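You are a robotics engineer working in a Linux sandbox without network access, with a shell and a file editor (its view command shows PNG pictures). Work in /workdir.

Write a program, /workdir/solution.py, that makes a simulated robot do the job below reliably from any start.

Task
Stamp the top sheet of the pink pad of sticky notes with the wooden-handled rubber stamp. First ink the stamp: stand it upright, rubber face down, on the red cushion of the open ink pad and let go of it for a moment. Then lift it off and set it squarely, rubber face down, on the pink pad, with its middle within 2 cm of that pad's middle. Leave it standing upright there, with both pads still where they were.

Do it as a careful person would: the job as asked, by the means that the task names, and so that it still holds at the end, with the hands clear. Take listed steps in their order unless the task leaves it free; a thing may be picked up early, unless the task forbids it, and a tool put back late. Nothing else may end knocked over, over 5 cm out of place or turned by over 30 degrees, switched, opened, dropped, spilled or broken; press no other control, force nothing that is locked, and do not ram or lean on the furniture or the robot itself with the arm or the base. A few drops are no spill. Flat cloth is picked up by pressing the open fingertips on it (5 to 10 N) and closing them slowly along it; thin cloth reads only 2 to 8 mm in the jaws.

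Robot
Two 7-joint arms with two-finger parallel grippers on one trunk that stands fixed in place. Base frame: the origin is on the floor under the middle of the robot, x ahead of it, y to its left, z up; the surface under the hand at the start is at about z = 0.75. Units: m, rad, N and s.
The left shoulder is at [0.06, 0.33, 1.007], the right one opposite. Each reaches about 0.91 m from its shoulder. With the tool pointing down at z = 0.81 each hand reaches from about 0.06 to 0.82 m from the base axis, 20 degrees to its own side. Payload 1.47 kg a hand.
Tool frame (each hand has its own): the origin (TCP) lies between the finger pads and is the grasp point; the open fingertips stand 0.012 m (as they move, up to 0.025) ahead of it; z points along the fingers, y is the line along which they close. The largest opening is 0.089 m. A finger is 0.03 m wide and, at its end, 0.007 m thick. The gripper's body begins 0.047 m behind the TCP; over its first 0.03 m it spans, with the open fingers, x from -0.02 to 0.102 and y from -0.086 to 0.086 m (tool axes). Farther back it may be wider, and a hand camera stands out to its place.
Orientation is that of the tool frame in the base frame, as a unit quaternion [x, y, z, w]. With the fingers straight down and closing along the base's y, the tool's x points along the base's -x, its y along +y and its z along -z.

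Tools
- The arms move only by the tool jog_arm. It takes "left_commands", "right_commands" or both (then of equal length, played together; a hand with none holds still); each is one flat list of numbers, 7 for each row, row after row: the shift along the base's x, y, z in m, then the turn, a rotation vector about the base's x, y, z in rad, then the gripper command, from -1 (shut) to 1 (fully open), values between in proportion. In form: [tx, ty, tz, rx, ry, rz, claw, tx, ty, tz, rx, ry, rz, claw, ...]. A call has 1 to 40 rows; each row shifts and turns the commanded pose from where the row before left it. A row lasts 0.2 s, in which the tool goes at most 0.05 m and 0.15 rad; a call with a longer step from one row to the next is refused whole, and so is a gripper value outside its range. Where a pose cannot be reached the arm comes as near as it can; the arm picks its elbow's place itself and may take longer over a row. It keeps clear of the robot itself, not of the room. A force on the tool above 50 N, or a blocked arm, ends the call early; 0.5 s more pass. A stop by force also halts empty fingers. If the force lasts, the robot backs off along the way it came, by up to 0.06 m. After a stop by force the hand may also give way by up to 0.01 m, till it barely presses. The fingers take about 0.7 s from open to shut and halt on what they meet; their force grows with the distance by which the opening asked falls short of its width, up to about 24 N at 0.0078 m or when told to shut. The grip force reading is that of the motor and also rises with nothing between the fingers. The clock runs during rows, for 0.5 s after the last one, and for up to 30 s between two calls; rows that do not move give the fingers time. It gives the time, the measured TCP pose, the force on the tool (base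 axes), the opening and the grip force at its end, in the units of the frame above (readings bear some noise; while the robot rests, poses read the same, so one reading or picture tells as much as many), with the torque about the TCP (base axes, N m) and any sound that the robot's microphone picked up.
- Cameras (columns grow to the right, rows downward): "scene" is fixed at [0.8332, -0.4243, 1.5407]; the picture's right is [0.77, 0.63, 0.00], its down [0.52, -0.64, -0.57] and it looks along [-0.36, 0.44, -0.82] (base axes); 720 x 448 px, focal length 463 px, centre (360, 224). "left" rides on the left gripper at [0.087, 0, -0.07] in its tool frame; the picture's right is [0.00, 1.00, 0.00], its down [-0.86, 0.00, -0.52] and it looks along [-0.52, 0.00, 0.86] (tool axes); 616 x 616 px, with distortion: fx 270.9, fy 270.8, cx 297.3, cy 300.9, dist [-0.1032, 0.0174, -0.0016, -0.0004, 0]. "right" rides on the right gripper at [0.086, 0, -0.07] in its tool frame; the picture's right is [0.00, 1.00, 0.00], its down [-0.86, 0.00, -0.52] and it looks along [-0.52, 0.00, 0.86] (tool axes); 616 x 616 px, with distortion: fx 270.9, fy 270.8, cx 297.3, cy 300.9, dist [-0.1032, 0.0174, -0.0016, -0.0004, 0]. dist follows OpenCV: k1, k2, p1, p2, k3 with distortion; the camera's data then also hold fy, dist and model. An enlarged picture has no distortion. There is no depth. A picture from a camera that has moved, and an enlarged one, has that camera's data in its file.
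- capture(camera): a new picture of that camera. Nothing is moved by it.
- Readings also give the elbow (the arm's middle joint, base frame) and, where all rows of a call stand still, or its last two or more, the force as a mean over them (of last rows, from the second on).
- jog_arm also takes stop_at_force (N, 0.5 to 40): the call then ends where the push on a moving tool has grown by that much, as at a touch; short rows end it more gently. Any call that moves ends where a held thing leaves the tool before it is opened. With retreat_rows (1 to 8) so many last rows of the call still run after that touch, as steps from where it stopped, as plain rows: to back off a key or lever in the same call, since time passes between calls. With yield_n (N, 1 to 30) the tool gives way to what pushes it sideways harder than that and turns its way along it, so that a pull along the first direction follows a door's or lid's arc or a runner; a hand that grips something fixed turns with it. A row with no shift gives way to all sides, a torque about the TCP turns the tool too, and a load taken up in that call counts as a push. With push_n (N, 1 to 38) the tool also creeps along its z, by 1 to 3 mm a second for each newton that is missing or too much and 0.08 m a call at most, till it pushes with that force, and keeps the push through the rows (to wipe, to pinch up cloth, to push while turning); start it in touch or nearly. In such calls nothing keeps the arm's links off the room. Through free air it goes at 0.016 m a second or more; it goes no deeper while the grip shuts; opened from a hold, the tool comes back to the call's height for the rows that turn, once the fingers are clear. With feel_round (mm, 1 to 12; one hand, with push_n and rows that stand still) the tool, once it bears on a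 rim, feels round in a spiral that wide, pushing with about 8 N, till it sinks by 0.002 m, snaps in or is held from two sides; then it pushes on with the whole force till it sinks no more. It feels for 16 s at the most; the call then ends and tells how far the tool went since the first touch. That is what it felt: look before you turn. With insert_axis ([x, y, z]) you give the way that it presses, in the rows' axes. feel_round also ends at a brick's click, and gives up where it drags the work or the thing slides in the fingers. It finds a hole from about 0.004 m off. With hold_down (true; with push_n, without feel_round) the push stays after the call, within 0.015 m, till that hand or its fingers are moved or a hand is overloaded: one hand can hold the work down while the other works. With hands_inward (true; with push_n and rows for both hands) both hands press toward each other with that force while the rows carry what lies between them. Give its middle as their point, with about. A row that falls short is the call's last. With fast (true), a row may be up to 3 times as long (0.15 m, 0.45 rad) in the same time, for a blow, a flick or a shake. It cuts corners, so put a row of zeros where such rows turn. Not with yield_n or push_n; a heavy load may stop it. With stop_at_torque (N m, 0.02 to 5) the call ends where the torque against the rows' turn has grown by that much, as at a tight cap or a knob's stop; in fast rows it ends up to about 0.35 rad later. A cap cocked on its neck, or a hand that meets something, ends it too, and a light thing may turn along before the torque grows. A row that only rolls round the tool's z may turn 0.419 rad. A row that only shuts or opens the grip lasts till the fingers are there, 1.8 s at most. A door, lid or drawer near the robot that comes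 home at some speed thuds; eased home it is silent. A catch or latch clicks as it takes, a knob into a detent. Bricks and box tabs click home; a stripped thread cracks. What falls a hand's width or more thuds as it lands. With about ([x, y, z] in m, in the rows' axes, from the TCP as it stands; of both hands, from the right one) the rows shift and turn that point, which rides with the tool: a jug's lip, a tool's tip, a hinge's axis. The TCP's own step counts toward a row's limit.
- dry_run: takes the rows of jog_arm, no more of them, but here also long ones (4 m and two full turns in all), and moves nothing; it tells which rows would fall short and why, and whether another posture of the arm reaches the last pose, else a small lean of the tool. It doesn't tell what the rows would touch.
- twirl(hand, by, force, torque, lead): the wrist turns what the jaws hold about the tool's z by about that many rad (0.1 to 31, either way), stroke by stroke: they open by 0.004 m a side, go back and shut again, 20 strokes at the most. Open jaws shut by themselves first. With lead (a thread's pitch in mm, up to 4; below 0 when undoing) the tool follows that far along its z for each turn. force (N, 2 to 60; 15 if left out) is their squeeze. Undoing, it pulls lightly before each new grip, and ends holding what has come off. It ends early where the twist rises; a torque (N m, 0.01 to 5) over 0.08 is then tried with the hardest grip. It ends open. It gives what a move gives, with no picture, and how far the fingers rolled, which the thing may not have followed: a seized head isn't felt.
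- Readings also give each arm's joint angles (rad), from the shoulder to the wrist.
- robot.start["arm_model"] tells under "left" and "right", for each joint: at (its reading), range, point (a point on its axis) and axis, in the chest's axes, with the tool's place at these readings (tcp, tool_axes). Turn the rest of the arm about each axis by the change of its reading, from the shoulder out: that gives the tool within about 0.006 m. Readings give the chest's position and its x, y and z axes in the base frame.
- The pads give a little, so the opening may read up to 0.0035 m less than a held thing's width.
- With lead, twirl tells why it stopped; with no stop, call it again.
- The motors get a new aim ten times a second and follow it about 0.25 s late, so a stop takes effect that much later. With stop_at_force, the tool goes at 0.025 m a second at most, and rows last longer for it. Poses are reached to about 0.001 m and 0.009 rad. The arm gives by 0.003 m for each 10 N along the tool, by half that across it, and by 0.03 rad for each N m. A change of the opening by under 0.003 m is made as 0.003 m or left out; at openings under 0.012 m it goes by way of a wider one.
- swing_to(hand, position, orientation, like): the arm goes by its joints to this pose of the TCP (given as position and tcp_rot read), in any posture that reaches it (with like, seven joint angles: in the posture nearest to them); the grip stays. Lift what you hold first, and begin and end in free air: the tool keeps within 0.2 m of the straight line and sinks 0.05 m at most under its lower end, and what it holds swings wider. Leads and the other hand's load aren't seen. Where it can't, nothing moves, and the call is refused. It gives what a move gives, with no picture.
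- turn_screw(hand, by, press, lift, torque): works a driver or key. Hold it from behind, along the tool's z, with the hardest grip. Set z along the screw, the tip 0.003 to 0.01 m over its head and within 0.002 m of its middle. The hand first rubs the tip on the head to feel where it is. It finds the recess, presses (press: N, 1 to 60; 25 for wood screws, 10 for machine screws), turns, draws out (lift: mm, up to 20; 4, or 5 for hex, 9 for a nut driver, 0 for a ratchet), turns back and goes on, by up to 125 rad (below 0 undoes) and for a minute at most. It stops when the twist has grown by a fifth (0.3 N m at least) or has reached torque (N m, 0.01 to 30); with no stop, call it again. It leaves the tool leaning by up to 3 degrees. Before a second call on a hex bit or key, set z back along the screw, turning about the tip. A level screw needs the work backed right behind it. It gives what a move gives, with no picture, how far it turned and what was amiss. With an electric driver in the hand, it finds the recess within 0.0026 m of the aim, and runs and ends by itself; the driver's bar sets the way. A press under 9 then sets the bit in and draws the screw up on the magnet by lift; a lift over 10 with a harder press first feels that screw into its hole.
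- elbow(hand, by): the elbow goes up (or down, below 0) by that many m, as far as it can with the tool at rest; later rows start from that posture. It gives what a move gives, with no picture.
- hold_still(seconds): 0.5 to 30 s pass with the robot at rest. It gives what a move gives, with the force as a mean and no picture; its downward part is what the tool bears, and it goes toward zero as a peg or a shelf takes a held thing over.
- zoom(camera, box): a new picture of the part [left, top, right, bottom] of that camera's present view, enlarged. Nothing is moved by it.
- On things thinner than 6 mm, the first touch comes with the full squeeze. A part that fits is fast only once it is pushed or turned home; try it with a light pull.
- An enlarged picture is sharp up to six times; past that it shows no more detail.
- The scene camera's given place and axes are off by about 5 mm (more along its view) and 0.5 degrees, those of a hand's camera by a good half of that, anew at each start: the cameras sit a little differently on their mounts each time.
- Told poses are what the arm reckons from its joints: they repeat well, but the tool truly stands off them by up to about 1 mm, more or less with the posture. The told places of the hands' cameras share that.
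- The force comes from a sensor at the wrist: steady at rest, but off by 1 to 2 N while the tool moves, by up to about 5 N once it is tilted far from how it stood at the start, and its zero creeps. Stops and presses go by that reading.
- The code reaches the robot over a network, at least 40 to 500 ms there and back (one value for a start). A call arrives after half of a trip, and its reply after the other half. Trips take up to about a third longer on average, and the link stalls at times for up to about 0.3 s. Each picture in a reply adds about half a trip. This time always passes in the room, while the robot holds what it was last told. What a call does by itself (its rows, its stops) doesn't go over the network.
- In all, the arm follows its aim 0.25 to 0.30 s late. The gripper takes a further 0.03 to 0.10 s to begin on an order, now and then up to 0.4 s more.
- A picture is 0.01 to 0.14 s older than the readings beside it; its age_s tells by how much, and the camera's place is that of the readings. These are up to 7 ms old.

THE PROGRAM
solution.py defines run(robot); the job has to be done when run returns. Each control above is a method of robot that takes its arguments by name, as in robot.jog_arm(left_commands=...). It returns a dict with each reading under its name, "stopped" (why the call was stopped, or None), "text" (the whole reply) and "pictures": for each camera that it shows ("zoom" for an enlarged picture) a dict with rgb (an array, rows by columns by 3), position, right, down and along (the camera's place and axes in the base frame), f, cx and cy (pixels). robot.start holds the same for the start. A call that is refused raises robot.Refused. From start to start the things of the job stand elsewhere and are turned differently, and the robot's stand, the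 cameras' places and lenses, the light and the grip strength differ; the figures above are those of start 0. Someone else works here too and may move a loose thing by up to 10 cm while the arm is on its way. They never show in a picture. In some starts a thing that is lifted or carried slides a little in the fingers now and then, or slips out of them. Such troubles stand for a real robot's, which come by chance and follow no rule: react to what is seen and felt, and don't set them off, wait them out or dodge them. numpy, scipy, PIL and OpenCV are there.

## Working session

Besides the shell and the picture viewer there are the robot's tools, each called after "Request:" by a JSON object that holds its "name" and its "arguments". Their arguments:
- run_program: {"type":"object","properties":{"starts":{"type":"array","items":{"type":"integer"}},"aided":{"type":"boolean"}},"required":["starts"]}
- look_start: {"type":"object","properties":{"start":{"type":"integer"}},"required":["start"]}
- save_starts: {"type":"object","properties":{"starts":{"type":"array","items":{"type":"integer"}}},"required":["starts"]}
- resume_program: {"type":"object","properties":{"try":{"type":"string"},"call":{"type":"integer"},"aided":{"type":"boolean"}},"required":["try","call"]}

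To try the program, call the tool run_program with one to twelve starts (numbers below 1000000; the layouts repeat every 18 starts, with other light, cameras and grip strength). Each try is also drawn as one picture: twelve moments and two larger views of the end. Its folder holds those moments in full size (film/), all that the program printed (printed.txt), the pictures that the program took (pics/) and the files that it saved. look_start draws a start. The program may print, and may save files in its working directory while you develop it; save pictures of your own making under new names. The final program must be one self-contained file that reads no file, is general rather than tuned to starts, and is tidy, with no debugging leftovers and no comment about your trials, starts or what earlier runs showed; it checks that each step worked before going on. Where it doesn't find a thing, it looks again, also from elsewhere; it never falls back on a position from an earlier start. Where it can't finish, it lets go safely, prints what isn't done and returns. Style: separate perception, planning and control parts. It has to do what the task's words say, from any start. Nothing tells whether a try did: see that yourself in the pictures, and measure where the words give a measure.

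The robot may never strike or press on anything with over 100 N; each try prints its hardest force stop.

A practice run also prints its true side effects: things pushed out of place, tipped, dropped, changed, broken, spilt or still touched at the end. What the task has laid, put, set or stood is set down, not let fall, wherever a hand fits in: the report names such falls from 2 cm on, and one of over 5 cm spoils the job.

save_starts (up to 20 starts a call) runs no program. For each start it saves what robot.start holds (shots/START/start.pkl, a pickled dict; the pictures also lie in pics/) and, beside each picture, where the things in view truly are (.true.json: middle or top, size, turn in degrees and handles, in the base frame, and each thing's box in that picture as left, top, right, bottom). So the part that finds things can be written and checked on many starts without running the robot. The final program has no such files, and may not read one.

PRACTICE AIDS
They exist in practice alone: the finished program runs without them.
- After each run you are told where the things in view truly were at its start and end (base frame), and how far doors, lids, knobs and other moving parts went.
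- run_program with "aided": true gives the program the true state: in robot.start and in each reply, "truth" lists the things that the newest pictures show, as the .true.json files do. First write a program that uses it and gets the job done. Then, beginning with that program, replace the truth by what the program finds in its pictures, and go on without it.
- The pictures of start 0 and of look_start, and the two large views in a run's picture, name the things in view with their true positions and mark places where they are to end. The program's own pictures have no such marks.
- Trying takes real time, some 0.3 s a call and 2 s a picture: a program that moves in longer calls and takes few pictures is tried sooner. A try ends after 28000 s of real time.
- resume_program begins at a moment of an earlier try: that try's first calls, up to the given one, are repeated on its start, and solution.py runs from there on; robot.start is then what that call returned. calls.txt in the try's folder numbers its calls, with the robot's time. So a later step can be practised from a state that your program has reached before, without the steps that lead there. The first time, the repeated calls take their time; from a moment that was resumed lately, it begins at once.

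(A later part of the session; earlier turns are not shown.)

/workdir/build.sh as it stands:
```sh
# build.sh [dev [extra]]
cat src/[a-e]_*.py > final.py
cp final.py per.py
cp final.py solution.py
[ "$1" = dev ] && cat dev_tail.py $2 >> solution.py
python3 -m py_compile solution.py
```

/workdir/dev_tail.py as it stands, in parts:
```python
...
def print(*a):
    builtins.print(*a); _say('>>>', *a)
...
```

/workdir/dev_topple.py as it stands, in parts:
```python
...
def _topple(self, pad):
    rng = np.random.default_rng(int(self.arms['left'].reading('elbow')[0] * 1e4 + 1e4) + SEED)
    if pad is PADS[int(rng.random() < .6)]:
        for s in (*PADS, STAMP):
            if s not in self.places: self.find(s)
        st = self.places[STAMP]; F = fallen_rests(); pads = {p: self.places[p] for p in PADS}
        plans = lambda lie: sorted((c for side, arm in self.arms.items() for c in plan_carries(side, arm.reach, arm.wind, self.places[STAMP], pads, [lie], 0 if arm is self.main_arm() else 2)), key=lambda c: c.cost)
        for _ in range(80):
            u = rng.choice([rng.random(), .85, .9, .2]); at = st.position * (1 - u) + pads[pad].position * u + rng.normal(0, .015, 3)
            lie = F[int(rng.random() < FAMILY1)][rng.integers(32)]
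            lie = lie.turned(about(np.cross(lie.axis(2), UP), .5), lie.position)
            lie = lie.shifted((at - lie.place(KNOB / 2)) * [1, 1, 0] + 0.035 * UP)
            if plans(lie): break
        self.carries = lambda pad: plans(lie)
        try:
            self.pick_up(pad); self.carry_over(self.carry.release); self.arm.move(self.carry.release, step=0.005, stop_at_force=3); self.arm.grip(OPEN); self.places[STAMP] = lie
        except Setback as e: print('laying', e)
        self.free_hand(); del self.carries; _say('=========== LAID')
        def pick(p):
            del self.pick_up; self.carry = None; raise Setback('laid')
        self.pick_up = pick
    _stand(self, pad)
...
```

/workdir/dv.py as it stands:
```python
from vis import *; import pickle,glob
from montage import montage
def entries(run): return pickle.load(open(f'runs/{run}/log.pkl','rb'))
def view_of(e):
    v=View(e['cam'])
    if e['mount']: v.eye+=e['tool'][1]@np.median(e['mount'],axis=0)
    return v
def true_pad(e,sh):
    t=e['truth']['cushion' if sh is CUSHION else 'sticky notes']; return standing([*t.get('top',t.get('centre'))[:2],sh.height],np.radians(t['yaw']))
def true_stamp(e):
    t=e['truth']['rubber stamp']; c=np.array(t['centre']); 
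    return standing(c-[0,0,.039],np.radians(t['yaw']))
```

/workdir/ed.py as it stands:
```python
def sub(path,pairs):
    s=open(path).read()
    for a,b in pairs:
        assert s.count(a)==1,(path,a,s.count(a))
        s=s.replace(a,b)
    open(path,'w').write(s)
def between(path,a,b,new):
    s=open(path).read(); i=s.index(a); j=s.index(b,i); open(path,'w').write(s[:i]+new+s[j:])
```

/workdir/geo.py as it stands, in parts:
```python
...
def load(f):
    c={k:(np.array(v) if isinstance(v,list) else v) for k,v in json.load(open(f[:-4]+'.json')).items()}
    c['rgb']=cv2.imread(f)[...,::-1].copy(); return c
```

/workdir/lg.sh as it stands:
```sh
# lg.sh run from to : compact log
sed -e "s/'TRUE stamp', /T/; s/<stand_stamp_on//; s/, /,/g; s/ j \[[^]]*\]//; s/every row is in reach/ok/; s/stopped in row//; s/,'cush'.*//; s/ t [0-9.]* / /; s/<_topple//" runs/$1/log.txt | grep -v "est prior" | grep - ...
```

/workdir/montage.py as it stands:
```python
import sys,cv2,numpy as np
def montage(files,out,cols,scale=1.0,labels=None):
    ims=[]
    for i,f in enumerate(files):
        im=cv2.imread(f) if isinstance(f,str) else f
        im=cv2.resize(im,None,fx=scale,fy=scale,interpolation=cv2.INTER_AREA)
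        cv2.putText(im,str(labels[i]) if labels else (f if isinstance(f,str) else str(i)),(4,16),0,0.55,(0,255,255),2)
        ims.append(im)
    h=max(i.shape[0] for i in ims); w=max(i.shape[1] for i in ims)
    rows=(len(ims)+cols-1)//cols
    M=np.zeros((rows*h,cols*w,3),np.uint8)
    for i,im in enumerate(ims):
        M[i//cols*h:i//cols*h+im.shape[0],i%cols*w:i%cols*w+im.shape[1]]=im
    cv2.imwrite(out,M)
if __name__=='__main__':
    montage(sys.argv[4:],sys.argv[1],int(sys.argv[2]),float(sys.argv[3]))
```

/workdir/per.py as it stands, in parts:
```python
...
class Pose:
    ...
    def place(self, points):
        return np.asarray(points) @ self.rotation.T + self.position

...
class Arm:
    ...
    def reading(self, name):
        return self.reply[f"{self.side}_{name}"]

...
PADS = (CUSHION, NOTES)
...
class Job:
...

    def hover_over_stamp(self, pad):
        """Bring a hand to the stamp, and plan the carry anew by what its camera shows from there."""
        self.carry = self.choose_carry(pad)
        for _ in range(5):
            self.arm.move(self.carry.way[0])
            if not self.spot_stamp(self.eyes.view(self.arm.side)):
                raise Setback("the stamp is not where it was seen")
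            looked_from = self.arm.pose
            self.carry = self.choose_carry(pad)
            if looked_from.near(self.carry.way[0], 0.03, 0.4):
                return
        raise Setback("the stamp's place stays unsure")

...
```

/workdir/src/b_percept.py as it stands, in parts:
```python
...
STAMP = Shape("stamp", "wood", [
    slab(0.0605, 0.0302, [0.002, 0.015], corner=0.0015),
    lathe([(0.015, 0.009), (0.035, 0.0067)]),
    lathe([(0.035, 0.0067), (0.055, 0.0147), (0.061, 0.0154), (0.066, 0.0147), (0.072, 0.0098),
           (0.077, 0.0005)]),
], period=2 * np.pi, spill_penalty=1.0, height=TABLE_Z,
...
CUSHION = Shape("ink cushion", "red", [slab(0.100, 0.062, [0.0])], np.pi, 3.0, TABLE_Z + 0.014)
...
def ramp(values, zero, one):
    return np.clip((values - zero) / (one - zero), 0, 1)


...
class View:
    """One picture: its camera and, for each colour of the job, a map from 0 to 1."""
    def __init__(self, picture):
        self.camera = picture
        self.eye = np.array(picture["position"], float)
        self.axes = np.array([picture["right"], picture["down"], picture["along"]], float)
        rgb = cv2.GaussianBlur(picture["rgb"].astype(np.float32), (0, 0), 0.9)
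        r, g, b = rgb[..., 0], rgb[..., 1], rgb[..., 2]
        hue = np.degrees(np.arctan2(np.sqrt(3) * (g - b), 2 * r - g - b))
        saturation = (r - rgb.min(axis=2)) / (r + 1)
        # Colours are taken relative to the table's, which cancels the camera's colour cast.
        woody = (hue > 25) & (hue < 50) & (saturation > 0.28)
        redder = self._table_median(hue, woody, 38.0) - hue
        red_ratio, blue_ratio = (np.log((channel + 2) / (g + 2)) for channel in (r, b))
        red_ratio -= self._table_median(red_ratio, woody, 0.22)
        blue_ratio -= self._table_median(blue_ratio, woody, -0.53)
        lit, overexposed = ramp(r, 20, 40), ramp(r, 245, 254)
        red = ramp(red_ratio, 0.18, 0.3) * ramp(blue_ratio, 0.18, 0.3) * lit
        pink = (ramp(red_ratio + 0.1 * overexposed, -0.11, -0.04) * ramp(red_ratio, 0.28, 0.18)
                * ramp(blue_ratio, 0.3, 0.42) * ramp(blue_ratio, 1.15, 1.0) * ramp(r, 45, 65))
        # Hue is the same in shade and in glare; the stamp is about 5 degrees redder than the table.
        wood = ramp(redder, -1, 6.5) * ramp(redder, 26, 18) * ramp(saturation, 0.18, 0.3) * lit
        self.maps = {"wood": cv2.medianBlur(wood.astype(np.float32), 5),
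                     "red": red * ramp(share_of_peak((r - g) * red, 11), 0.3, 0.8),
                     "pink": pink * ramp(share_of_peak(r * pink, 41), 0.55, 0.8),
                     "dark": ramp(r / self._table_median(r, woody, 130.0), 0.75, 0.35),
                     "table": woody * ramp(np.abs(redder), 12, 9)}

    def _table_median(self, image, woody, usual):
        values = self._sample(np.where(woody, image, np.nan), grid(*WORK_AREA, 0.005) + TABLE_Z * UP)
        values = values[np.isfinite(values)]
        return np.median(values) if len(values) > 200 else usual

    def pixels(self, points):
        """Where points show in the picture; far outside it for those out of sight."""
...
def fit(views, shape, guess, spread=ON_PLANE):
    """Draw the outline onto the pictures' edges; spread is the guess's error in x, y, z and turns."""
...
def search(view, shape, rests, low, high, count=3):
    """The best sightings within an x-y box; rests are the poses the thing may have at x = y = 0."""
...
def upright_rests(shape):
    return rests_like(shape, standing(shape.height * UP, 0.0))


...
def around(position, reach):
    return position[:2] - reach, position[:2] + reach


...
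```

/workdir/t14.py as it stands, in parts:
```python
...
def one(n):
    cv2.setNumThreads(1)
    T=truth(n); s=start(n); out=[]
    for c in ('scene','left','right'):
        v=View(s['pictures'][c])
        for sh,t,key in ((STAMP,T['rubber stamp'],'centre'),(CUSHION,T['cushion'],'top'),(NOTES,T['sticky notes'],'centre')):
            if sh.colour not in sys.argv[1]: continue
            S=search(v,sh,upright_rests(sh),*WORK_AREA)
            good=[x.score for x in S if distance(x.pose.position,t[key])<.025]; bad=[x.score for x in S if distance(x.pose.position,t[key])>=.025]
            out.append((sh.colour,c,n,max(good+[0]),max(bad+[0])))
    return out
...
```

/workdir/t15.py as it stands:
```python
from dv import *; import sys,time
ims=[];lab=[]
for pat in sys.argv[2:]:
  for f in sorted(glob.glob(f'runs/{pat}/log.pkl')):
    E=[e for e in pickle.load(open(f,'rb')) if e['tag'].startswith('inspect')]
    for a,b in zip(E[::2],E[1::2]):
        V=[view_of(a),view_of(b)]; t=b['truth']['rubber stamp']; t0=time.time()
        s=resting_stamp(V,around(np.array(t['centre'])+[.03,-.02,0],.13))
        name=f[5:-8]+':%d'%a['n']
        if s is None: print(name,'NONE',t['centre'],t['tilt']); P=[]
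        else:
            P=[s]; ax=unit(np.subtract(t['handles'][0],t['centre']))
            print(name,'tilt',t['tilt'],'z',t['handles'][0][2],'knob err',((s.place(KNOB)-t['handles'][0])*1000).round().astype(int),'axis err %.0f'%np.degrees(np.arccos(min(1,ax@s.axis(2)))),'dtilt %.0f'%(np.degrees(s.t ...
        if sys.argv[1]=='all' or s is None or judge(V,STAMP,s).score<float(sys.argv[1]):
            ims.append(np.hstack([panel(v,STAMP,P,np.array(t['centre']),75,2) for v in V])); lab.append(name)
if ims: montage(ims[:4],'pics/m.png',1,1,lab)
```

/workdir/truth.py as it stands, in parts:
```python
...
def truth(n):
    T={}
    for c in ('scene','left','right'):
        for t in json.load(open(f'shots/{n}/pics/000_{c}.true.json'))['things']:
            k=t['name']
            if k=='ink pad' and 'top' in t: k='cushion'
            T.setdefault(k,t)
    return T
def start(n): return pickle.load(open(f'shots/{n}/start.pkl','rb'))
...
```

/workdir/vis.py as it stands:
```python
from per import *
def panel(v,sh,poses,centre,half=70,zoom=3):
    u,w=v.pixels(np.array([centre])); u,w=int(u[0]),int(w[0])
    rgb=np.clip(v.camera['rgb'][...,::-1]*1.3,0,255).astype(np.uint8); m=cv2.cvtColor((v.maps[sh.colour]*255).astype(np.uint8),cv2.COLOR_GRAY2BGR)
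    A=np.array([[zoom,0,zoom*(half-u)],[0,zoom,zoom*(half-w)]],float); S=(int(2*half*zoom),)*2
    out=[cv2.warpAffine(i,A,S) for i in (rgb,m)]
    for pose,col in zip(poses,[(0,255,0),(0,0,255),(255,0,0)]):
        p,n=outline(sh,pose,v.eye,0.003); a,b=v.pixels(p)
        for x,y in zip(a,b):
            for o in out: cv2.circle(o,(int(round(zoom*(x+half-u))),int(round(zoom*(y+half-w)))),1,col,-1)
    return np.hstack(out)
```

View /workdir/pics/m.png

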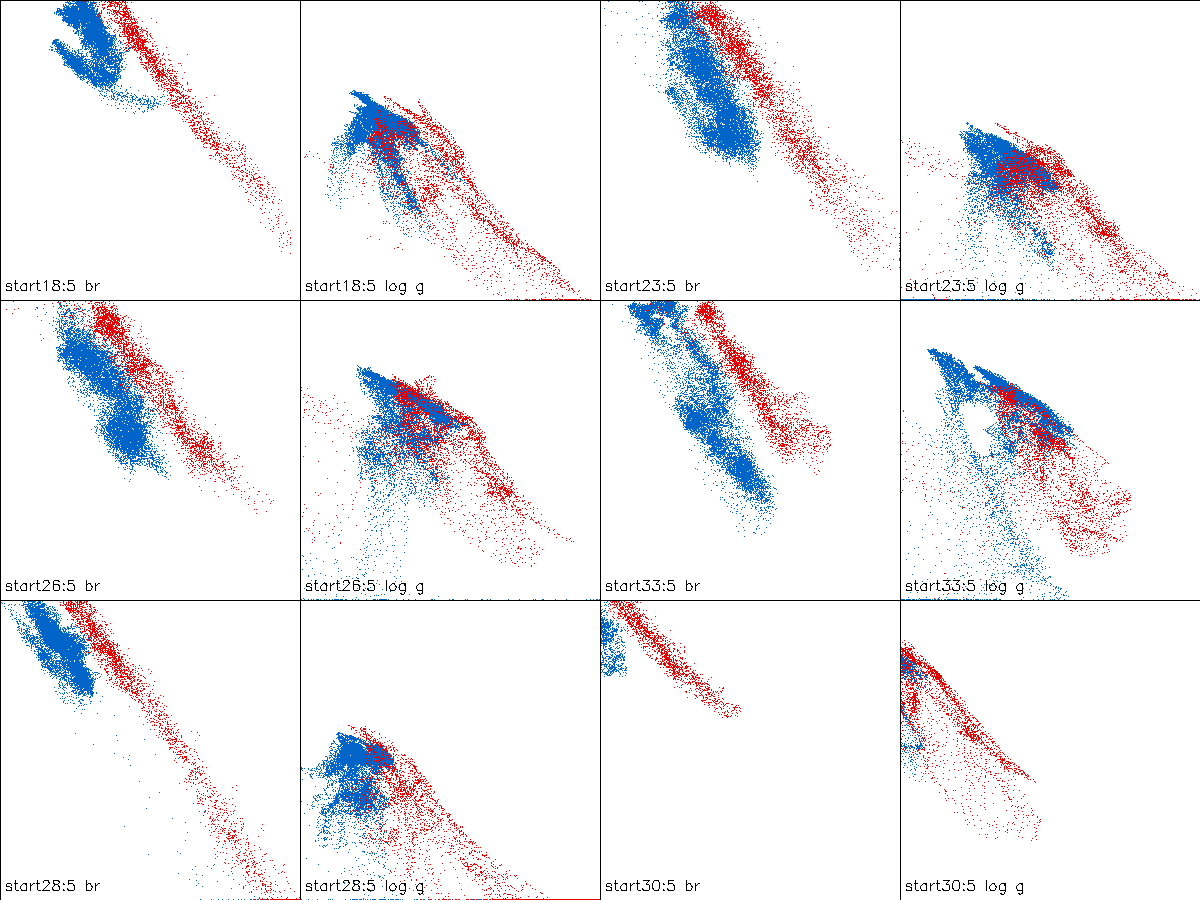

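```bash
cd /workdir && cat > t19.py <<'E'
from dv import *; import sys,collections,os; from truth import *
from multiprocessing import Pool
KS=(.33,.38,.43,.48,.53)
def stats(v,p,er):
    rgb=cv2.GaussianBlur(v.camera['rgb'].astype(np.float32),(0,0),.9); m=np.zeros(rgb.shape[:2],np.uint8)
    for part in STAMP.parts:
        u,w=v.pixels(p.place(part)); cv2.fillConvexPoly(m,cv2.convexHull(np.stack([u,w],1).round().astype(np.int32)),1)
    r,g,b=rgb.transpose(2,0,1); hue=np.degrees(np.arctan2(np.sqrt(3)*(g-b),2*r-g-b)); sat=(r-rgb.min(2))/(r+1); woody=(hue>25)&(hue<50)&(sat>.28)
    ok=(hue>12)&(hue<55)&(sat>.2)&(r>30)
    ins=(cv2.erode(m,np.ones((er,er)))>0)&ok; out=(cv2.dilate(m,np.ones((6*er+1,)*2))>0)&~(cv2.dilate(m,np.ones((er+2,er+2)))>0)&ok
    if ins.sum()<30 or out.sum()<100: return None
    rr=np.log((r+2)/(g+2)); br=np.log((b+2)/(g+2)); row=[]
    for d in [-hue/140]+[rr+k*br for k in KS]:
        d=cv2.medianBlur(d.astype(np.float32),5)-v._table_median(d,woody,0); row.append([*np.percentile(d[ins],[20,50,90]),*np.percentile(d[out],[50,80])])
    return row
def one(f):
    cv2.setNumThreads(1); out=[]; seen=collections.Counter()
    if f.isdigit():
        T=truth(f); s=start(f)
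        for c in('scene','left','right'):
            v=View(s['pictures'][c]); S=search(v,STAMP,upright_rests(STAMP),*around(np.array(T['rubber stamp']['centre']),.03))
            if S and S[0].score>.15: out.append(('far '+c[0].replace('l','r'),stats(v,S[0].pose,3)))
        return out
    for e in pickle.load(open(f,'rb')):
        k=e['tag'].split('<')[0]
        if k not in('hover_over_stamp','pick_up') or e['truth']['rubber stamp']['tilt']>1 or seen[k]>=1: continue
        seen[k]+=1; v=view_of(e); out.append((k,stats(v,fit([v],STAMP,true_stamp(e)).pose,7)))
    return out
with Pool(2) as p: R=sum(p.map(one,sorted(glob.glob('runs/00[67]*/log.pkl')+os.listdir('shots'))),[])
np.set_printoptions(suppress=True,linewidth=170)
for k in sorted({r[0] for r in R}):
    r=np.array([x[1] for x in R if x[0]==k and x[1]])*1000; print(k,len(r))
    for i,n in enumerate(('hue',)+KS):
        q=r[:,i]; f=lambda x:np.percentile(x,[3,50,97]).round().astype(int)
        print('  ',n,'in20',f(q[:,0]),'in50',f(q[:,1]),'in90',f(q[:,2]),'out50',f(q[:,3]),'out80',f(q[:,4]),'gap',f(q[:,0]-q[:,4]))
E
python3 t19.py
```

```text
far r 107
   hue in20 [ 0 32 44] in50 [15 39 50] in90 [32 47 64] out50 [-4  4 20] out80 [ 2 11 26] gap [-6 21 29]
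   0.33 in20 [ 4 56 69] in50 [27 70 85] in90 [ 68  94 127] out50 [-10   7  29] out80 [-1 20 42] gap [-10  33  60]
   0.38 in20 [10 62 75] in50 [32 75 89] in90 [ 73  93 118] out50 [-15   9  35] out80 [-8 24 47] gap [-10  38  70]
   0.43 in20 [ 8 68 80] in50 [41 80 93] in90 [ 76  94 117] out50 [-21   8  39] out80 [-13  26  51] gap [-14  40  80]
   0.48 in20 [ 5 71 84] in50 [43 83 97] in90 [ 82  97 115] out50 [-27  10  46] out80 [-19  29  61] gap [-22  41  89]
   0.53 in20 [ 5 72 88] in50 [ 50  87 101] in90 [ 87 101 120] out50 [-34  12  53] out80 [-24  32  70] gap [-25  42  99]
far s 58
   hue in20 [29 35 42] in50 [32 39 47] in90 [40 47 62] out50 [-5  3 10] out80 [ 2  8 21] gap [16 27 33]
   0.33 in20 [55 66 78] in50 [63 76 87] in90 [ 83  97 121] out50 [-8  1 17] out80 [ 4 13 30] gap [28 53 71]
   0.38 in20 [58 72 87] in50 [67 81 95] in90 [ 85  98 117] out50 [-9  0 16] out80 [ 1 11 36] gap [26 60 79]
   0.43 in20 [60 76 96] in50 [ 71  85 104] in90 [ 83  99 119] out50 [-10   0  19] out80 [-2 10 44] gap [25 65 88]
   0.48 in20 [ 56  80 103] in50 [ 72  89 113] in90 [ 82 104 127] out50 [-13  -1  22] out80 [-5 10 50] gap [23 70 96]
   0.53 in20 [ 49  83 112] in50 [ 72  94 122] in90 [ 86 109 135] out50 [-15  -2  25] out80 [-8  8 56] gap [ 15  75 104]
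hover_over_stamp 24
   hue in20 [28 37 41] in50 [33 41 47] in90 [43 49 62] out50 [-8  6 13] out80 [ 8 15 23] gap [13 18 32]
   0.33 in20 [47 57 73] in50 [61 67 82] in90 [ 83  94 111] out50 [-1 13 25] out80 [14 28 35] gap [22 31 51]
   0.38 in20 [54 65 84] in50 [62 73 91] in90 [ 79  91 112] out50 [ 1 16 31] out80 [15 34 43] gap [24 32 58]
   0.43 in20 [52 72 93] in50 [ 62  80 103] in90 [ 74  90 119] out50 [ 3 21 37] out80 [15 39 55] gap [23 31 65]
   0.48 in20 [ 42  75 101] in50 [ 62  85 113] in90 [ 77  96 129] out50 [ 2 25 43] out80 [16 44 67] gap [14 27 70]
   0.53 in20 [ 29  76 109] in50 [ 63  90 124] in90 [ 82 105 143] out50 [ 2 28 49] out80 [16 50 80] gap [-4 22 74]
pick_up 24
   hue in20 [24 32 41] in50 [30 38 54] in90 [38 49 68] out50 [-7  3  8] out80 [ 4 12 18] gap [13 21 32]
   0.33 in20 [43 54 70] in50 [59 68 82] in90 [ 83 101 117] out50 [-9  4 13] out80 [ 7 21 31] gap [17 34 53]
   0.38 in20 [32 55 77] in50 [53 66 90] in90 [ 77  92 120] out50 [-8  3 11] out80 [ 8 23 30] gap [17 35 60]
   0.43 in20 [ 8 56 84] in50 [47 66 97] in90 [ 70  85 123] out50 [-10   1   9] out80 [ 7 22 31] gap [-6 33 65]
   0.48 in20 [-27  54  90] in50 [ 41  67 104] in90 [ 67  83 129] out50 [-14   0   7] out80 [ 6 22 33] gap [-46  30  68]
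   0.53 in20 [-62  51  96] in50 [ 32  66 111] in90 [ 68  87 135] out50 [-17  -1   7] out80 [ 5 24 39] gap [-85  26  71]
```

```bash
cd /workdir && python3 t14.py wood; cp src/b_percept.py /tmp/b.py; for p in "0.35 0.012 0.065" "0.35 0.025 0.062" "0.35 0.033 0.058"; do set -- $p; cp /tmp/b.py src/b_percept.py; python3 - $1 $2 $3 <<'E'
from ed import *; import sys
sub('src/b_percept.py',[("wood = ramp(redder, -1, 6.5) *","wood = ramp(red_ratio + %s * blue_ratio, %s, %s) *"%tuple(sys.argv[1:]))])
E
sh build.sh dev; echo "== $p"; python3 t14.py wood; python3 t16.py '00[67]_*'; done; cp /tmp/b.py src/b_percept.py
```

```text
wood scene found 58 of 58 true pct [0.43 0.5  0.55 0.6 ] false [(102, np.float64(0.44)), (108, np.float64(0.42)), (139, np.float64(0.41))]
wood left found 94 of 116 true pct [0.   0.   0.44 0.53] false [(106, np.float64(0.43)), (125, np.float64(0.37)), (113, np.float64(0.36))]
  worst starts [(0.43, 9), (0.5, 4), (0.5, 117), (0.53, 109), (0.54, 135)]
== 0.35 0.012 0.065
wood scene found 58 of 58 true pct [0.65 0.77 0.84 0.9 ] false [(108, np.float64(0.49)), (102, np.float64(0.45)), (136, np.float64(0.42))]
wood left found 101 of 116 true pct [0.   0.   0.61 0.75] false [(130, np.float64(0.48)), (111, np.float64(0.46)), (123, np.float64(0.46))]
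  worst starts [(0.76, 109), (0.78, 3), (0.79, 9), (0.81, 139), (0.82, 107)]
check_hold 32 min [0.44 0.42] p5 [0.46 0.46] med [0.67 0.66 1.94 0.34] p95 [4.3 3.1] max [4.8 3.5]
check_standing 47 min [0.59 0.52] p5 [0.65 0.53] med [0.78 0.7  1.65 0.48] p95 [3.1 4.6] max [4.1 6.8]
hover_over_stamp 56 min [0.59 0.52] p5 [0.61 0.62] med [0.75 0.78 1.56 0.55] p95 [3.5 2. ] max [4.4 7.1]
pick_up 63 min [0.51 0.47] p5 [0.55 0.59] med [0.72 0.82 1.31 0.49] p95 [3.  1.3] max [4.9 2. ]
[('007_start22', 122, [0.44, 0.46, 0.67, 0.6]), ('007_start34', 74, [0.45, 0.42, 2.45, 1.45])]
== 0.35 0.025 0.062
wood scene found 58 of 58 true pct [0.65 0.84 0.89 0.94] false [(108, np.float64(0.49)), (0, np.float64(0.0)), (2, np.float64(0.0))]
wood left found 102 of 116 true pct [0.   0.   0.69 0.83] false [(11, np.float64(0.53)), (112, np.float64(0.52)), (111, np.float64(0.51))]
  worst starts [(0.74, 3), (0.84, 9), (0.84, 109), (0.85, 137), (0.88, 12)]
check_hold 32 min [0.43 0.41] p5 [0.45 0.47] med [0.67 0.65 1.76 0.32] p95 [4.3 3.3] max [4.8 4.2]
check_standing 47 min [0.6  0.51] p5 [0.65 0.54] med [0.81 0.71 1.75 0.41] p95 [3.1 3.1] max [4.  5.9]
hover_over_stamp 56 min [0.61 0.53] p5 [0.65 0.57] med [0.79 0.76 1.58 0.67] p95 [3.4 3. ] max [4.4 7.3]
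pick_up 63 min [0.44 0.43] p5 [0.52 0.55] med [0.68 0.78 1.46 0.55] p95 [3.1 2.1] max [4.9 4.1]
[('006_start25', 13, [0.44, 0.68, 0.57, 2.17]), ('007_start22', 14, [0.43, 0.5, 3.12, 2.34]), ('007_start22', 122, [0.44, 0.44, 0.48, 0.02])]
== 0.35 0.033 0.058
wood scene found 58 of 58 true pct [0.7  0.88 0.92 0.95] false [(116, np.float64(0.46)), (108, np.float64(0.38)), (13, np.float64(0.32))]
wood left found 100 of 116 true pct [0.   0.   0.72 0.85] false [(11, np.float64(0.56)), (112, np.float64(0.56)), (110, np.float64(0.55))]
  worst starts [(0.7, 3), (0.87, 9), (0.88, 137), (0.89, 12), (0.89, 109)]
check_hold 32 min [0.4  0.41] p5 [0.45 0.44] med [0.66 0.63 1.79 0.4 ] p95 [4.3 3.3] max [4.8 4.3]
check_standing 47 min [0.6  0.52] p5 [0.65 0.54] med [0.82 0.73 1.7  0.49] p95 [3.1 3.1] max [4.  5.9]
hover_over_stamp 56 min [0.65 0.53] p5 [0.66 0.59] med [0.8  0.74 1.46 0.7 ] p95 [3.4 3.5] max [4.3 7.2]
pick_up 63 min [0.38 0.42] p5 [0.5  0.53] med [0.68 0.74 1.47 0.75] p95 [3.1 3. ] max [4.9 3.9]
[('006_start25', 13, [0.38, 0.5, 0.64, 2.62]), ('007_start22', 14, [0.4, 0.46, 3.41, 2.02]), ('007_start22', 122, [0.45, 0.44, 0.44, 0.29])]
```

```bash
cd /workdir && python3 - <<'E'
from ed import *
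sub('src/b_percept.py',[('''        # Hue is the same in shade and in glare; the stamp is about 5 degrees redder than the table.
        wood = ramp(redder, -1, 6.5) * ramp(redder, 26, 18) * ramp(saturation, 0.18, 0.3) * lit
''','''        # This mix of the ratios is the same in shade and in glare, and higher on the stamp than the table.
        wood = (ramp(red_ratio + 0.35 * blue_ratio, 0.015, 0.064) * ramp(redder, 26, 18)
                * ramp(saturation, 0.18, 0.3) * lit)
''')])
sub('dev_topple.py',[("    rng = np.random.default_rng(int(self.arms['left'].reading('elbow')[0] * 1e4 + 1e4) + SEED)\n    if pad is PADS[int(rng.random() < .6)]:",
"    if pad is CUSHION: self.rng = np.random.default_rng(int(self.eyes.robot.start['pictures']['scene']['rgb'].sum()) + SEED); self.which = PADS[int(self.rng.random() < .6)]\n    rng = self.rng\n    if pad is self.which:"),
("        self.carries = lambda pad: plans(lie)","        self.carries = lambda pad: [c for c in plans(lie) if c.side == side]"),
("            if plans(lie): break\n","            if plans(lie): side = plans(lie)[0].side; break\n")])
E
sh build.sh dev dev_topple.py; python3 t15.py 0.4 '010_*'; sh lg.sh 010_start3 1 400 | grep -B24 "unsure" | grep -v "^[0-9]* jog" | head -40
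```

```text
010_start0:65 tilt 89 z 0.766 knob err [-3  0  2] axis err 20 dtilt 18 scores [0.45, 0.62] sup 0.45 4.7s
010_start3:20 tilt 74 z 0.781 knob err [-4  1 -6] axis err 2 dtilt 2 scores [0.73, 0.66] sup 0.73 2.8s
010_start3:85 tilt 0 z 0.825 knob err [-1  2 -1] axis err 0 dtilt 0 scores [0.9, 0.85] sup 0.81 2.5s
61 swing l park<use [0.309,0.4,1.06] open 0.0887 0.0 F [-0.1,-0.6,0.2] 
62 swing r choose_carry<hover_over_stamp [0.468,0.039,0.97] open 0.0887 0.0 F [0.4,0.4,-0.2] 
      plan right heading 170 lean -50->8 wind -0.91->2.57 slack 0.064 0.136 cost 1.01
65 capture right hover_over_stamp<pick_up (T[0.621,0.178,0.803],-70.0,0,[0.621,0.178,0.825]
      est locate1 stamp [0.619,0.18,0.764] yaw 110 tilt 0 ERR [-2,2,0] 0 score 0.88/0.89
67 swing r park<use [0.31,-0.4,1.059] open 0.0887 0.1 F [0.5,-0.2,0.0] 
68 swing l choose_carry<hover_over_stamp [0.591,0.189,0.97] open 0.0887 0.1 F [0.0,0.1,-0.4] 
      plan left heading -80 lean 20->2 wind 2.01->2.04 slack 0.174 0.319 cost 2.30
71 capture left hover_over_stamp<pick_up (T[0.621,0.178,0.803],-70.0,0,[0.621,0.178,0.825]
      est locate1 stamp [0.622,0.175,0.764] yaw -71 tilt 0 ERR [1,-3,0] -1 score 0.81/0.86
73 swing l park<use [0.31,0.4,1.06] open 0.0887 0.1 F [0.0,0.0,-0.1] 
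74 swing r choose_carry<hover_over_stamp [0.468,0.038,0.97] open 0.0887 0.0 F [0.1,0.2,0.5] 
      plan right heading 170 lean -50->8 wind -0.91->2.57 slack 0.064 0.136 cost 1.01
77 capture right hover_over_stamp<pick_up (T[0.621,0.178,0.803],-70.0,0,[0.621,0.178,0.825]
      est locate1 stamp [0.621,0.179,0.764] yaw 110 tilt 0 ERR [0,1,0] 0 score 0.89/0.88
79 swing r park<use [0.31,-0.4,1.06] open 0.0887 0.0 F [0.2,0.5,0.2] 
80 swing l choose_carry<hover_over_stamp [0.591,0.188,0.97] open 0.0887 0.2 F [0.4,0.3,-0.6] 
      plan left heading -80 lean 20->2 wind 2.01->2.03 slack 0.172 0.319 cost 2.32
>>> laying the stamp's place stays unsure
```

Request:
{"name": "run_program", "arguments": {"starts": [1,2,4,5,6,7,8,9], "aided": true}}

```text
start 1: the program ran to its end; ended at 142 s after 89 calls; force stops 0; side effects: none; picture: runs/011_start1/film.png
truly, at the start (base frame, m): rubber stamp middle [0.517, -0.083, 0.789], turned -85.0 degrees; ink pad top [0.543, 0.13, 0.764], turned 76.0 degrees; sticky notes middle [0.645, -0.119, 0.755], turned -140.0 degrees; ink pad middle [0.508, 0.139, 0.758], turned 76.0 degrees; marker pen middle [0.399, -0.12, 0.759], turned -86.0 degrees; order card middle [0.668, 0.115, 0.75], its own corners [[0.635, 0.181, 0.75], [0.626, 0.054, 0.75], [0.701, 0.049, 0.75], [0.71, 0.176, 0.75]], 100% lying open
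truly, at the end (base frame, m): rubber stamp middle [0.645, -0.12, 0.799], turned 40.0 degrees; ink pad top [0.543, 0.13, 0.764], turned 76.0 degrees; sticky notes middle [0.645, -0.119, 0.755], turned -140.0 degrees; marker pen middle [0.399, -0.12, 0.759], turned -86.0 degrees; order card middle [0.668, 0.115, 0.75], its own corners [[0.635, 0.181, 0.75], [0.626, 0.054, 0.75], [0.701, 0.049, 0.75], [0.71, 0.176, 0.75]], 100% lying open; ink pad middle [0.508, 0.139, 0.758], turned 76.0 degrees
Trying again: laid
Trying again: the fallen stamp needs another grip
Done: the inked stamp stands on the pink pad.

start 2: the program ran to its end; ended at 108 s after 62 calls; force stops 0; side effects: none; picture: runs/011_start2/film.png
truly, at the start (base frame, m): rubber stamp middle [0.608, 0.014, 0.789], turned -85.0 degrees; ink pad top [0.486, 0.079, 0.764], turned -164.0 degrees; sticky notes middle [0.595, -0.279, 0.755], turned -23.0 degrees; ink pad middle [0.496, 0.044, 0.758], turned -164.0 degrees; marker pen middle [0.381, -0.12, 0.759], turned -86.0 degrees; order card middle [0.668, 0.115, 0.75], its own corners [[0.635, 0.181, 0.75], [0.626, 0.054, 0.75], [0.701, 0.049, 0.75], [0.71, 0.176, 0.75]], 100% lying open
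truly, at the end (base frame, m): rubber stamp middle [0.597, -0.281, 0.799], turned -22.0 degrees; ink pad top [0.486, 0.079, 0.764], turned -164.0 degrees; sticky notes middle [0.595, -0.279, 0.755], turned -23.0 degrees; marker pen middle [0.381, -0.12, 0.759], turned -86.0 degrees; ink pad middle [0.496, 0.044, 0.758], turned -164.0 degrees
Trying again: laid
Done: the inked stamp stands on the pink pad.

start 4: the program ran to its end; ended at 103 s after 67 calls; force stops 0; side effects: none; picture: runs/011_start4/film.png
truly, at the start (base frame, m): rubber stamp middle [0.762, -0.101, 0.789], turned -85.0 degrees; ink pad top [0.559, 0.093, 0.764], turned 124.0 degrees; sticky notes middle [0.573, -0.458, 0.755], turned -46.0 degrees; ink pad middle [0.529, 0.073, 0.758], turned 124.0 degrees; marker pen middle [0.515, -0.25, 0.759], turned -86.0 degrees; order card middle [0.718, 0.115, 0.75], its own corners [[0.685, 0.181, 0.75], [0.676, 0.054, 0.75], [0.751, 0.049, 0.75], [0.76, 0.176, 0.75]], 100% lying open
truly, at the end (base frame, m): rubber stamp middle [0.573, -0.458, 0.799], turned -138.0 degrees; ink pad top [0.559, 0.093, 0.764], turned 123.0 degrees; sticky notes middle [0.573, -0.458, 0.755], turned -46.0 degrees; marker pen middle [0.515, -0.25, 0.759], turned -86.0 degrees
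Trying again: laid
Done: the inked stamp stands on the pink pad.

start 5: the program ran to its end; ended at 40 s after 24 calls; force stops 0; side effects: none; picture: runs/011_start5/film.png
truly, at the start (base frame, m): rubber stamp middle [0.558, -0.025, 0.789], turned -85.0 degrees; ink pad top [0.722, -0.057, 0.764], turned -75.0 degrees; sticky notes middle [0.66, -0.431, 0.755], turned 155.0 degrees; marker pen middle [0.515, -0.272, 0.759], turned -86.0 degrees
truly, at the end (base frame, m): rubber stamp middle [0.724, -0.054, 0.803], turned -74.0 degrees; ink pad top [0.722, -0.057, 0.764], turned -75.0 degrees; sticky notes middle [0.66, -0.431, 0.755], turned 155.0 degrees; marker pen middle [0.515, -0.272, 0.759], turned -86.0 degrees; ink pad middle [0.757, -0.047, 0.758], turned -75.0 degrees; order card middle [0.718, 0.115, 0.75], its own corners [[0.685, 0.181, 0.75], [0.676, 0.054, 0.75], [0.751, 0.049, 0.75], [0.76, 0.176, 0.75]], 100% lying open
Not done: the stamp was not stood on the pink pad, as no hand reaches both the stamp and the pink pad.

start 6: the program ran to its end; ended at 116 s after 65 calls; force stops 0; side effects: none; picture: runs/011_start6/film.png
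truly, at the start (base frame, m): rubber stamp middle [0.626, -0.057, 0.789], turned -85.0 degrees; ink pad top [0.597, 0.079, 0.764], turned 64.0 degrees; sticky notes middle [0.697, -0.415, 0.755], turned 155.0 degrees; ink pad middle [0.564, 0.095, 0.758], turned 64.0 degrees; marker pen middle [0.565, -0.171, 0.759], turned -86.0 degrees; order card middle [0.768, 0.115, 0.75], its own corners [[0.735, 0.181, 0.75], [0.726, 0.054, 0.75], [0.801, 0.049, 0.75], [0.81, 0.176, 0.75]], 100% lying open
truly, at the end (base frame, m): rubber stamp middle [0.699, -0.418, 0.799], turned -116.0 degrees; ink pad top [0.597, 0.079, 0.764], turned 64.0 degrees; sticky notes middle [0.697, -0.415, 0.755], turned 155.0 degrees; marker pen middle [0.565, -0.171, 0.759], turned -86.0 degrees
Trying again: laid
Done: the inked stamp stands on the pink pad.

start 7: the program ran to its end; ended at 98 s after 62 calls; force stops 0; side effects: none; picture: runs/011_start7/film.png
truly, at the start (base frame, m): rubber stamp middle [0.647, 0.09, 0.789], turned -85.0 degrees; ink pad top [0.432, 0.132, 0.764], turned -90.0 degrees; sticky notes middle [0.74, -0.031, 0.755], turned 143.0 degrees; marker pen middle [0.408, -0.12, 0.759], turned -86.0 degrees; ink pad middle [0.468, 0.132, 0.758], turned -90.0 degrees
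truly, at the end (base frame, m): rubber stamp middle [0.741, -0.03, 0.799], turned -127.0 degrees; ink pad top [0.432, 0.132, 0.764], turned -90.0 degrees; sticky notes middle [0.74, -0.031, 0.755], turned 143.0 degrees; order card middle [0.768, 0.115, 0.75], its own corners [[0.735, 0.181, 0.75], [0.726, 0.054, 0.75], [0.801, 0.049, 0.75], [0.81, 0.176, 0.75]], 100% lying open; ink pad middle [0.468, 0.132, 0.758], turned -90.0 degrees; marker pen middle [0.408, -0.12, 0.759], turned -86.0 degrees
Trying again: laid
Done: the inked stamp stands on the pink pad.

start 8: the program ran to its end; ended at 148 s after 75 calls; force stops 0; side effects: none; picture: runs/011_start8/film.png
truly, at the start (base frame, m): rubber stamp middle [0.532, -0.088, 0.789], turned -85.0 degrees; ink pad top [0.544, 0.021, 0.764], turned 75.0 degrees; sticky notes middle [0.773, -0.27, 0.755], turned -141.0 degrees; ink pad middle [0.509, 0.031, 0.758], turned 75.0 degrees; marker pen middle [0.515, -0.275, 0.759], turned -86.0 degrees; order card middle [0.718, 0.065, 0.75], its own corners [[0.685, 0.131, 0.75], [0.676, 0.004, 0.75], [0.751, -0.001, 0.75], [0.76, 0.126, 0.75]], 100% lying open
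truly, at the end (base frame, m): rubber stamp middle [0.769, -0.268, 0.799], turned 40.0 degrees; ink pad top [0.544, 0.021, 0.764], turned 75.0 degrees; sticky notes middle [0.773, -0.27, 0.755], turned -141.0 degrees; marker pen middle [0.515, -0.275, 0.759], turned -86.0 degrees; order card middle [0.718, 0.065, 0.75], its own corners [[0.685, 0.131, 0.75], [0.676, 0.004, 0.75], [0.751, -0.001, 0.75], [0.76, 0.126, 0.75]], 100% lying open; ink pad middle [0.509, 0.031, 0.758], turned 75.0 degrees
Trying again: laid
Trying again: the stamp is not where it was seen
Done: the inked stamp stands on the pink pad.

start 9: the program ran to its end; ended at 96 s after 61 calls; force stops 0; side effects: none; picture: runs/011_start9/film.png
truly, at the start (base frame, m): rubber stamp middle [0.407, 0.015, 0.789], turned -85.0 degrees; ink pad top [0.609, -0.012, 0.764], turned 51.0 degrees; sticky notes middle [0.59, -0.279, 0.755], turned 130.0 degrees; ink pad middle [0.581, 0.011, 0.758], turned 51.0 degrees; marker pen middle [0.372, -0.12, 0.759], turned -86.0 degrees; order card middle [0.768, 0.115, 0.75], its own corners [[0.735, 0.181, 0.75], [0.726, 0.054, 0.75], [0.801, 0.049, 0.75], [0.81, 0.176, 0.75]], 100% lying open
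truly, at the end (base frame, m): rubber stamp middle [0.586, -0.286, 0.799], turned -46.0 degrees; ink pad top [0.609, -0.012, 0.764], turned 51.0 degrees; sticky notes middle [0.589, -0.283, 0.755], turned 131.0 degrees; marker pen middle [0.372, -0.12, 0.759], turned -86.0 degrees; ink pad middle [0.581, 0.011, 0.758], turned 51.0 degrees
Trying again: laid
Done: the inked stamp stands on the pink pad.
```

```bash
cd /workdir && python3 t15.py 0.56 '01[01]_*'; python3 summ.py '011_*' | cut -c1-330; sh lg.sh 011_start5 1 400 | tail -4;  sh lg.sh 011_start8 1 400 | sed -n '/LAID/,/not where/p' | grep -v "^[0-9]* jog"
```

```text
010_start0:65 tilt 89 z 0.766 knob err [-3  0  2] axis err 20 dtilt 18 scores [0.45, 0.62] sup 0.45 4.5s
010_start3:20 tilt 74 z 0.781 knob err [-4  1 -6] axis err 2 dtilt 2 scores [0.73, 0.66] sup 0.73 2.6s
010_start3:85 tilt 0 z 0.825 knob err [-1  2 -1] axis err 0 dtilt 0 scores [0.9, 0.85] sup 0.81 2.3s
011_start1:20 tilt 91 z 0.78 knob err [-1  1 -1] axis err 4 dtilt -5 scores [0.78, 0.94] sup 0.77 2.9s
011_start1:45 tilt 0 z 0.811 knob err [-2 -1  0] axis err 0 dtilt 0 scores [0.67, 0.65] sup 0.84 2.8s
011_start2:40 tilt 0 z 0.821 knob err [0 0 1] axis err 0 dtilt 0 scores [0.53, 0.94] sup 0.58 2.9s
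011_start4:45 tilt 0 z 0.811 knob err [2 2 4] axis err 0 dtilt 0 scores [0.72, 0.79] sup 0.85 2.7s
011_start6:41 tilt 0 z 0.811 knob err [ 3 -4  3] axis err 0 dtilt 0 scores [0.64, 0.88] sup 0.67 2.8s
011_start7:18 tilt 0 z 0.811 knob err [1 0 1] axis err 0 dtilt 0 scores [0.53, 0.79] sup 0.61 3.1s
011_start8:39 tilt 89 z 0.766 knob err [ 0  3 -3] axis err 3 dtilt 3 scores [0.78, 0.89] sup 0.83 3.4s
011_start8:50 tilt 89 z 0.766 knob err [-1  2 -4] axis err 4 dtilt 5 scores [0.76, 0.89] sup 0.81 3.7s
011_start9:39 tilt 0 z 0.811 knob err [ 1 -2  3] axis err 0 dtilt 0 scores [0.73, 0.82] sup 0.76 3.6s
011_start1 set ['1/0°', '1/0°'] held tilt 0 [] ['laid', 'the fallen stamp needs another grip'] [] BIG 
011_start2 set ['1/0°', '2/1°'] held tilt 0 [] ['laid'] [] BIG 
011_start4 set ['1/0°', '0/2°'] held tilt 0 [] ['laid'] [] BIG 
011_start5 set ['3/1°'] held tilt 1 [] [] ['24 dry choose_carry<hover_over_stamp right hand would fall short: row 12 (row 12: the arm is stretched; short by 0.014 m and 0.175 rad; another posture of the arm reaches the last pose)', '>>> Not done: the stamp was not stood on the pink pad, as no hand reaches both the stamp and the 
011_start6 set ['2/0°', '3/1°'] held tilt 0 [] ['laid'] [] BIG 
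011_start7 set ['0/0°', '1/0°'] held tilt 0 [] ['laid'] [] BIG 
011_start8 set ['1/1°', '4/1°'] held tilt 6 [] ['laid', 'the stamp is not where it was seen'] [] BIG 
011_start9 set ['2/0°', '4/3°'] held tilt 0 ['notes moved 0.004@39'] ['laid'] [] BIG 
23 swing r choose_carry<hover_over_stamp [0.567,-0.116,0.971] open 0.0887 0.1 F [0.0,0.1,0.0] 
24 dry choose_carry<hover_over_stamp right hand would fall short: row 12 (row 12: the arm is stretched; short by 0.014 m and 0.175 rad; another postur
>>> Not done: the stamp was not stood on the pink pad,as no hand reaches both the stamp and the pink pad.
cpu 6.1
=========== LAID
>>> Trying again: laid
37 swing r inspect [0.607,-0.117,0.97] open 0.0889 0.1 F [-0.3,-0.7,-0.1] 
39 capture right inspect (T[0.661,-0.16,0.766],-66.0,89,[0.641,-0.169,0.766]
      est locate1 ink cushion [0.546,0.023,0.764] yaw 75 tilt 0 ERR [2,2,0] -0 score 0.82/0.77
      est locate1 pink pad [0.774,-0.267,0.76] yaw 39 tilt 0 ERR [1,3,0] -0 score 1.00/1.00
41 capture right inspect (T[0.661,-0.16,0.766],-66.0,89,[0.641,-0.169,0.766]
      est locate1 ink cushion [0.546,0.024,0.764] yaw 75 tilt 0 ERR [2,3,0] -0 score 0.72/0.75
      est locate1 pink pad [0.775,-0.268,0.76] yaw 39 tilt 0 ERR [2,2,0] -0 score 1.00/1.00
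      est resting stamp [0.697,-0.143,0.765] yaw 125 tilt 92 ERR [0,2,-2] 11 knob err [0,3,-3] true tilt 89 score 0.84
43 swing r choose_carry<hover_over_stamp [0.59,-0.181,0.97] open 0.0889 0.0 F [0.0,-0.2,-0.1] 
      plan right heading -160 lean -65->27 wind 0.08->2.15 slack 0.261 0.075 cost 1.16
46 capture right hover_over_stamp<pick_up (T[0.658,-0.097,0.766],-64.0,89,[0.639,-0.106,0.766]
      est locate1 stamp [0.696,-0.078,0.765] yaw 128 tilt 92 ERR [2,2,-2] 12 score 0.87/0.69
>>> Trying again: the stamp is not where it was seen
```

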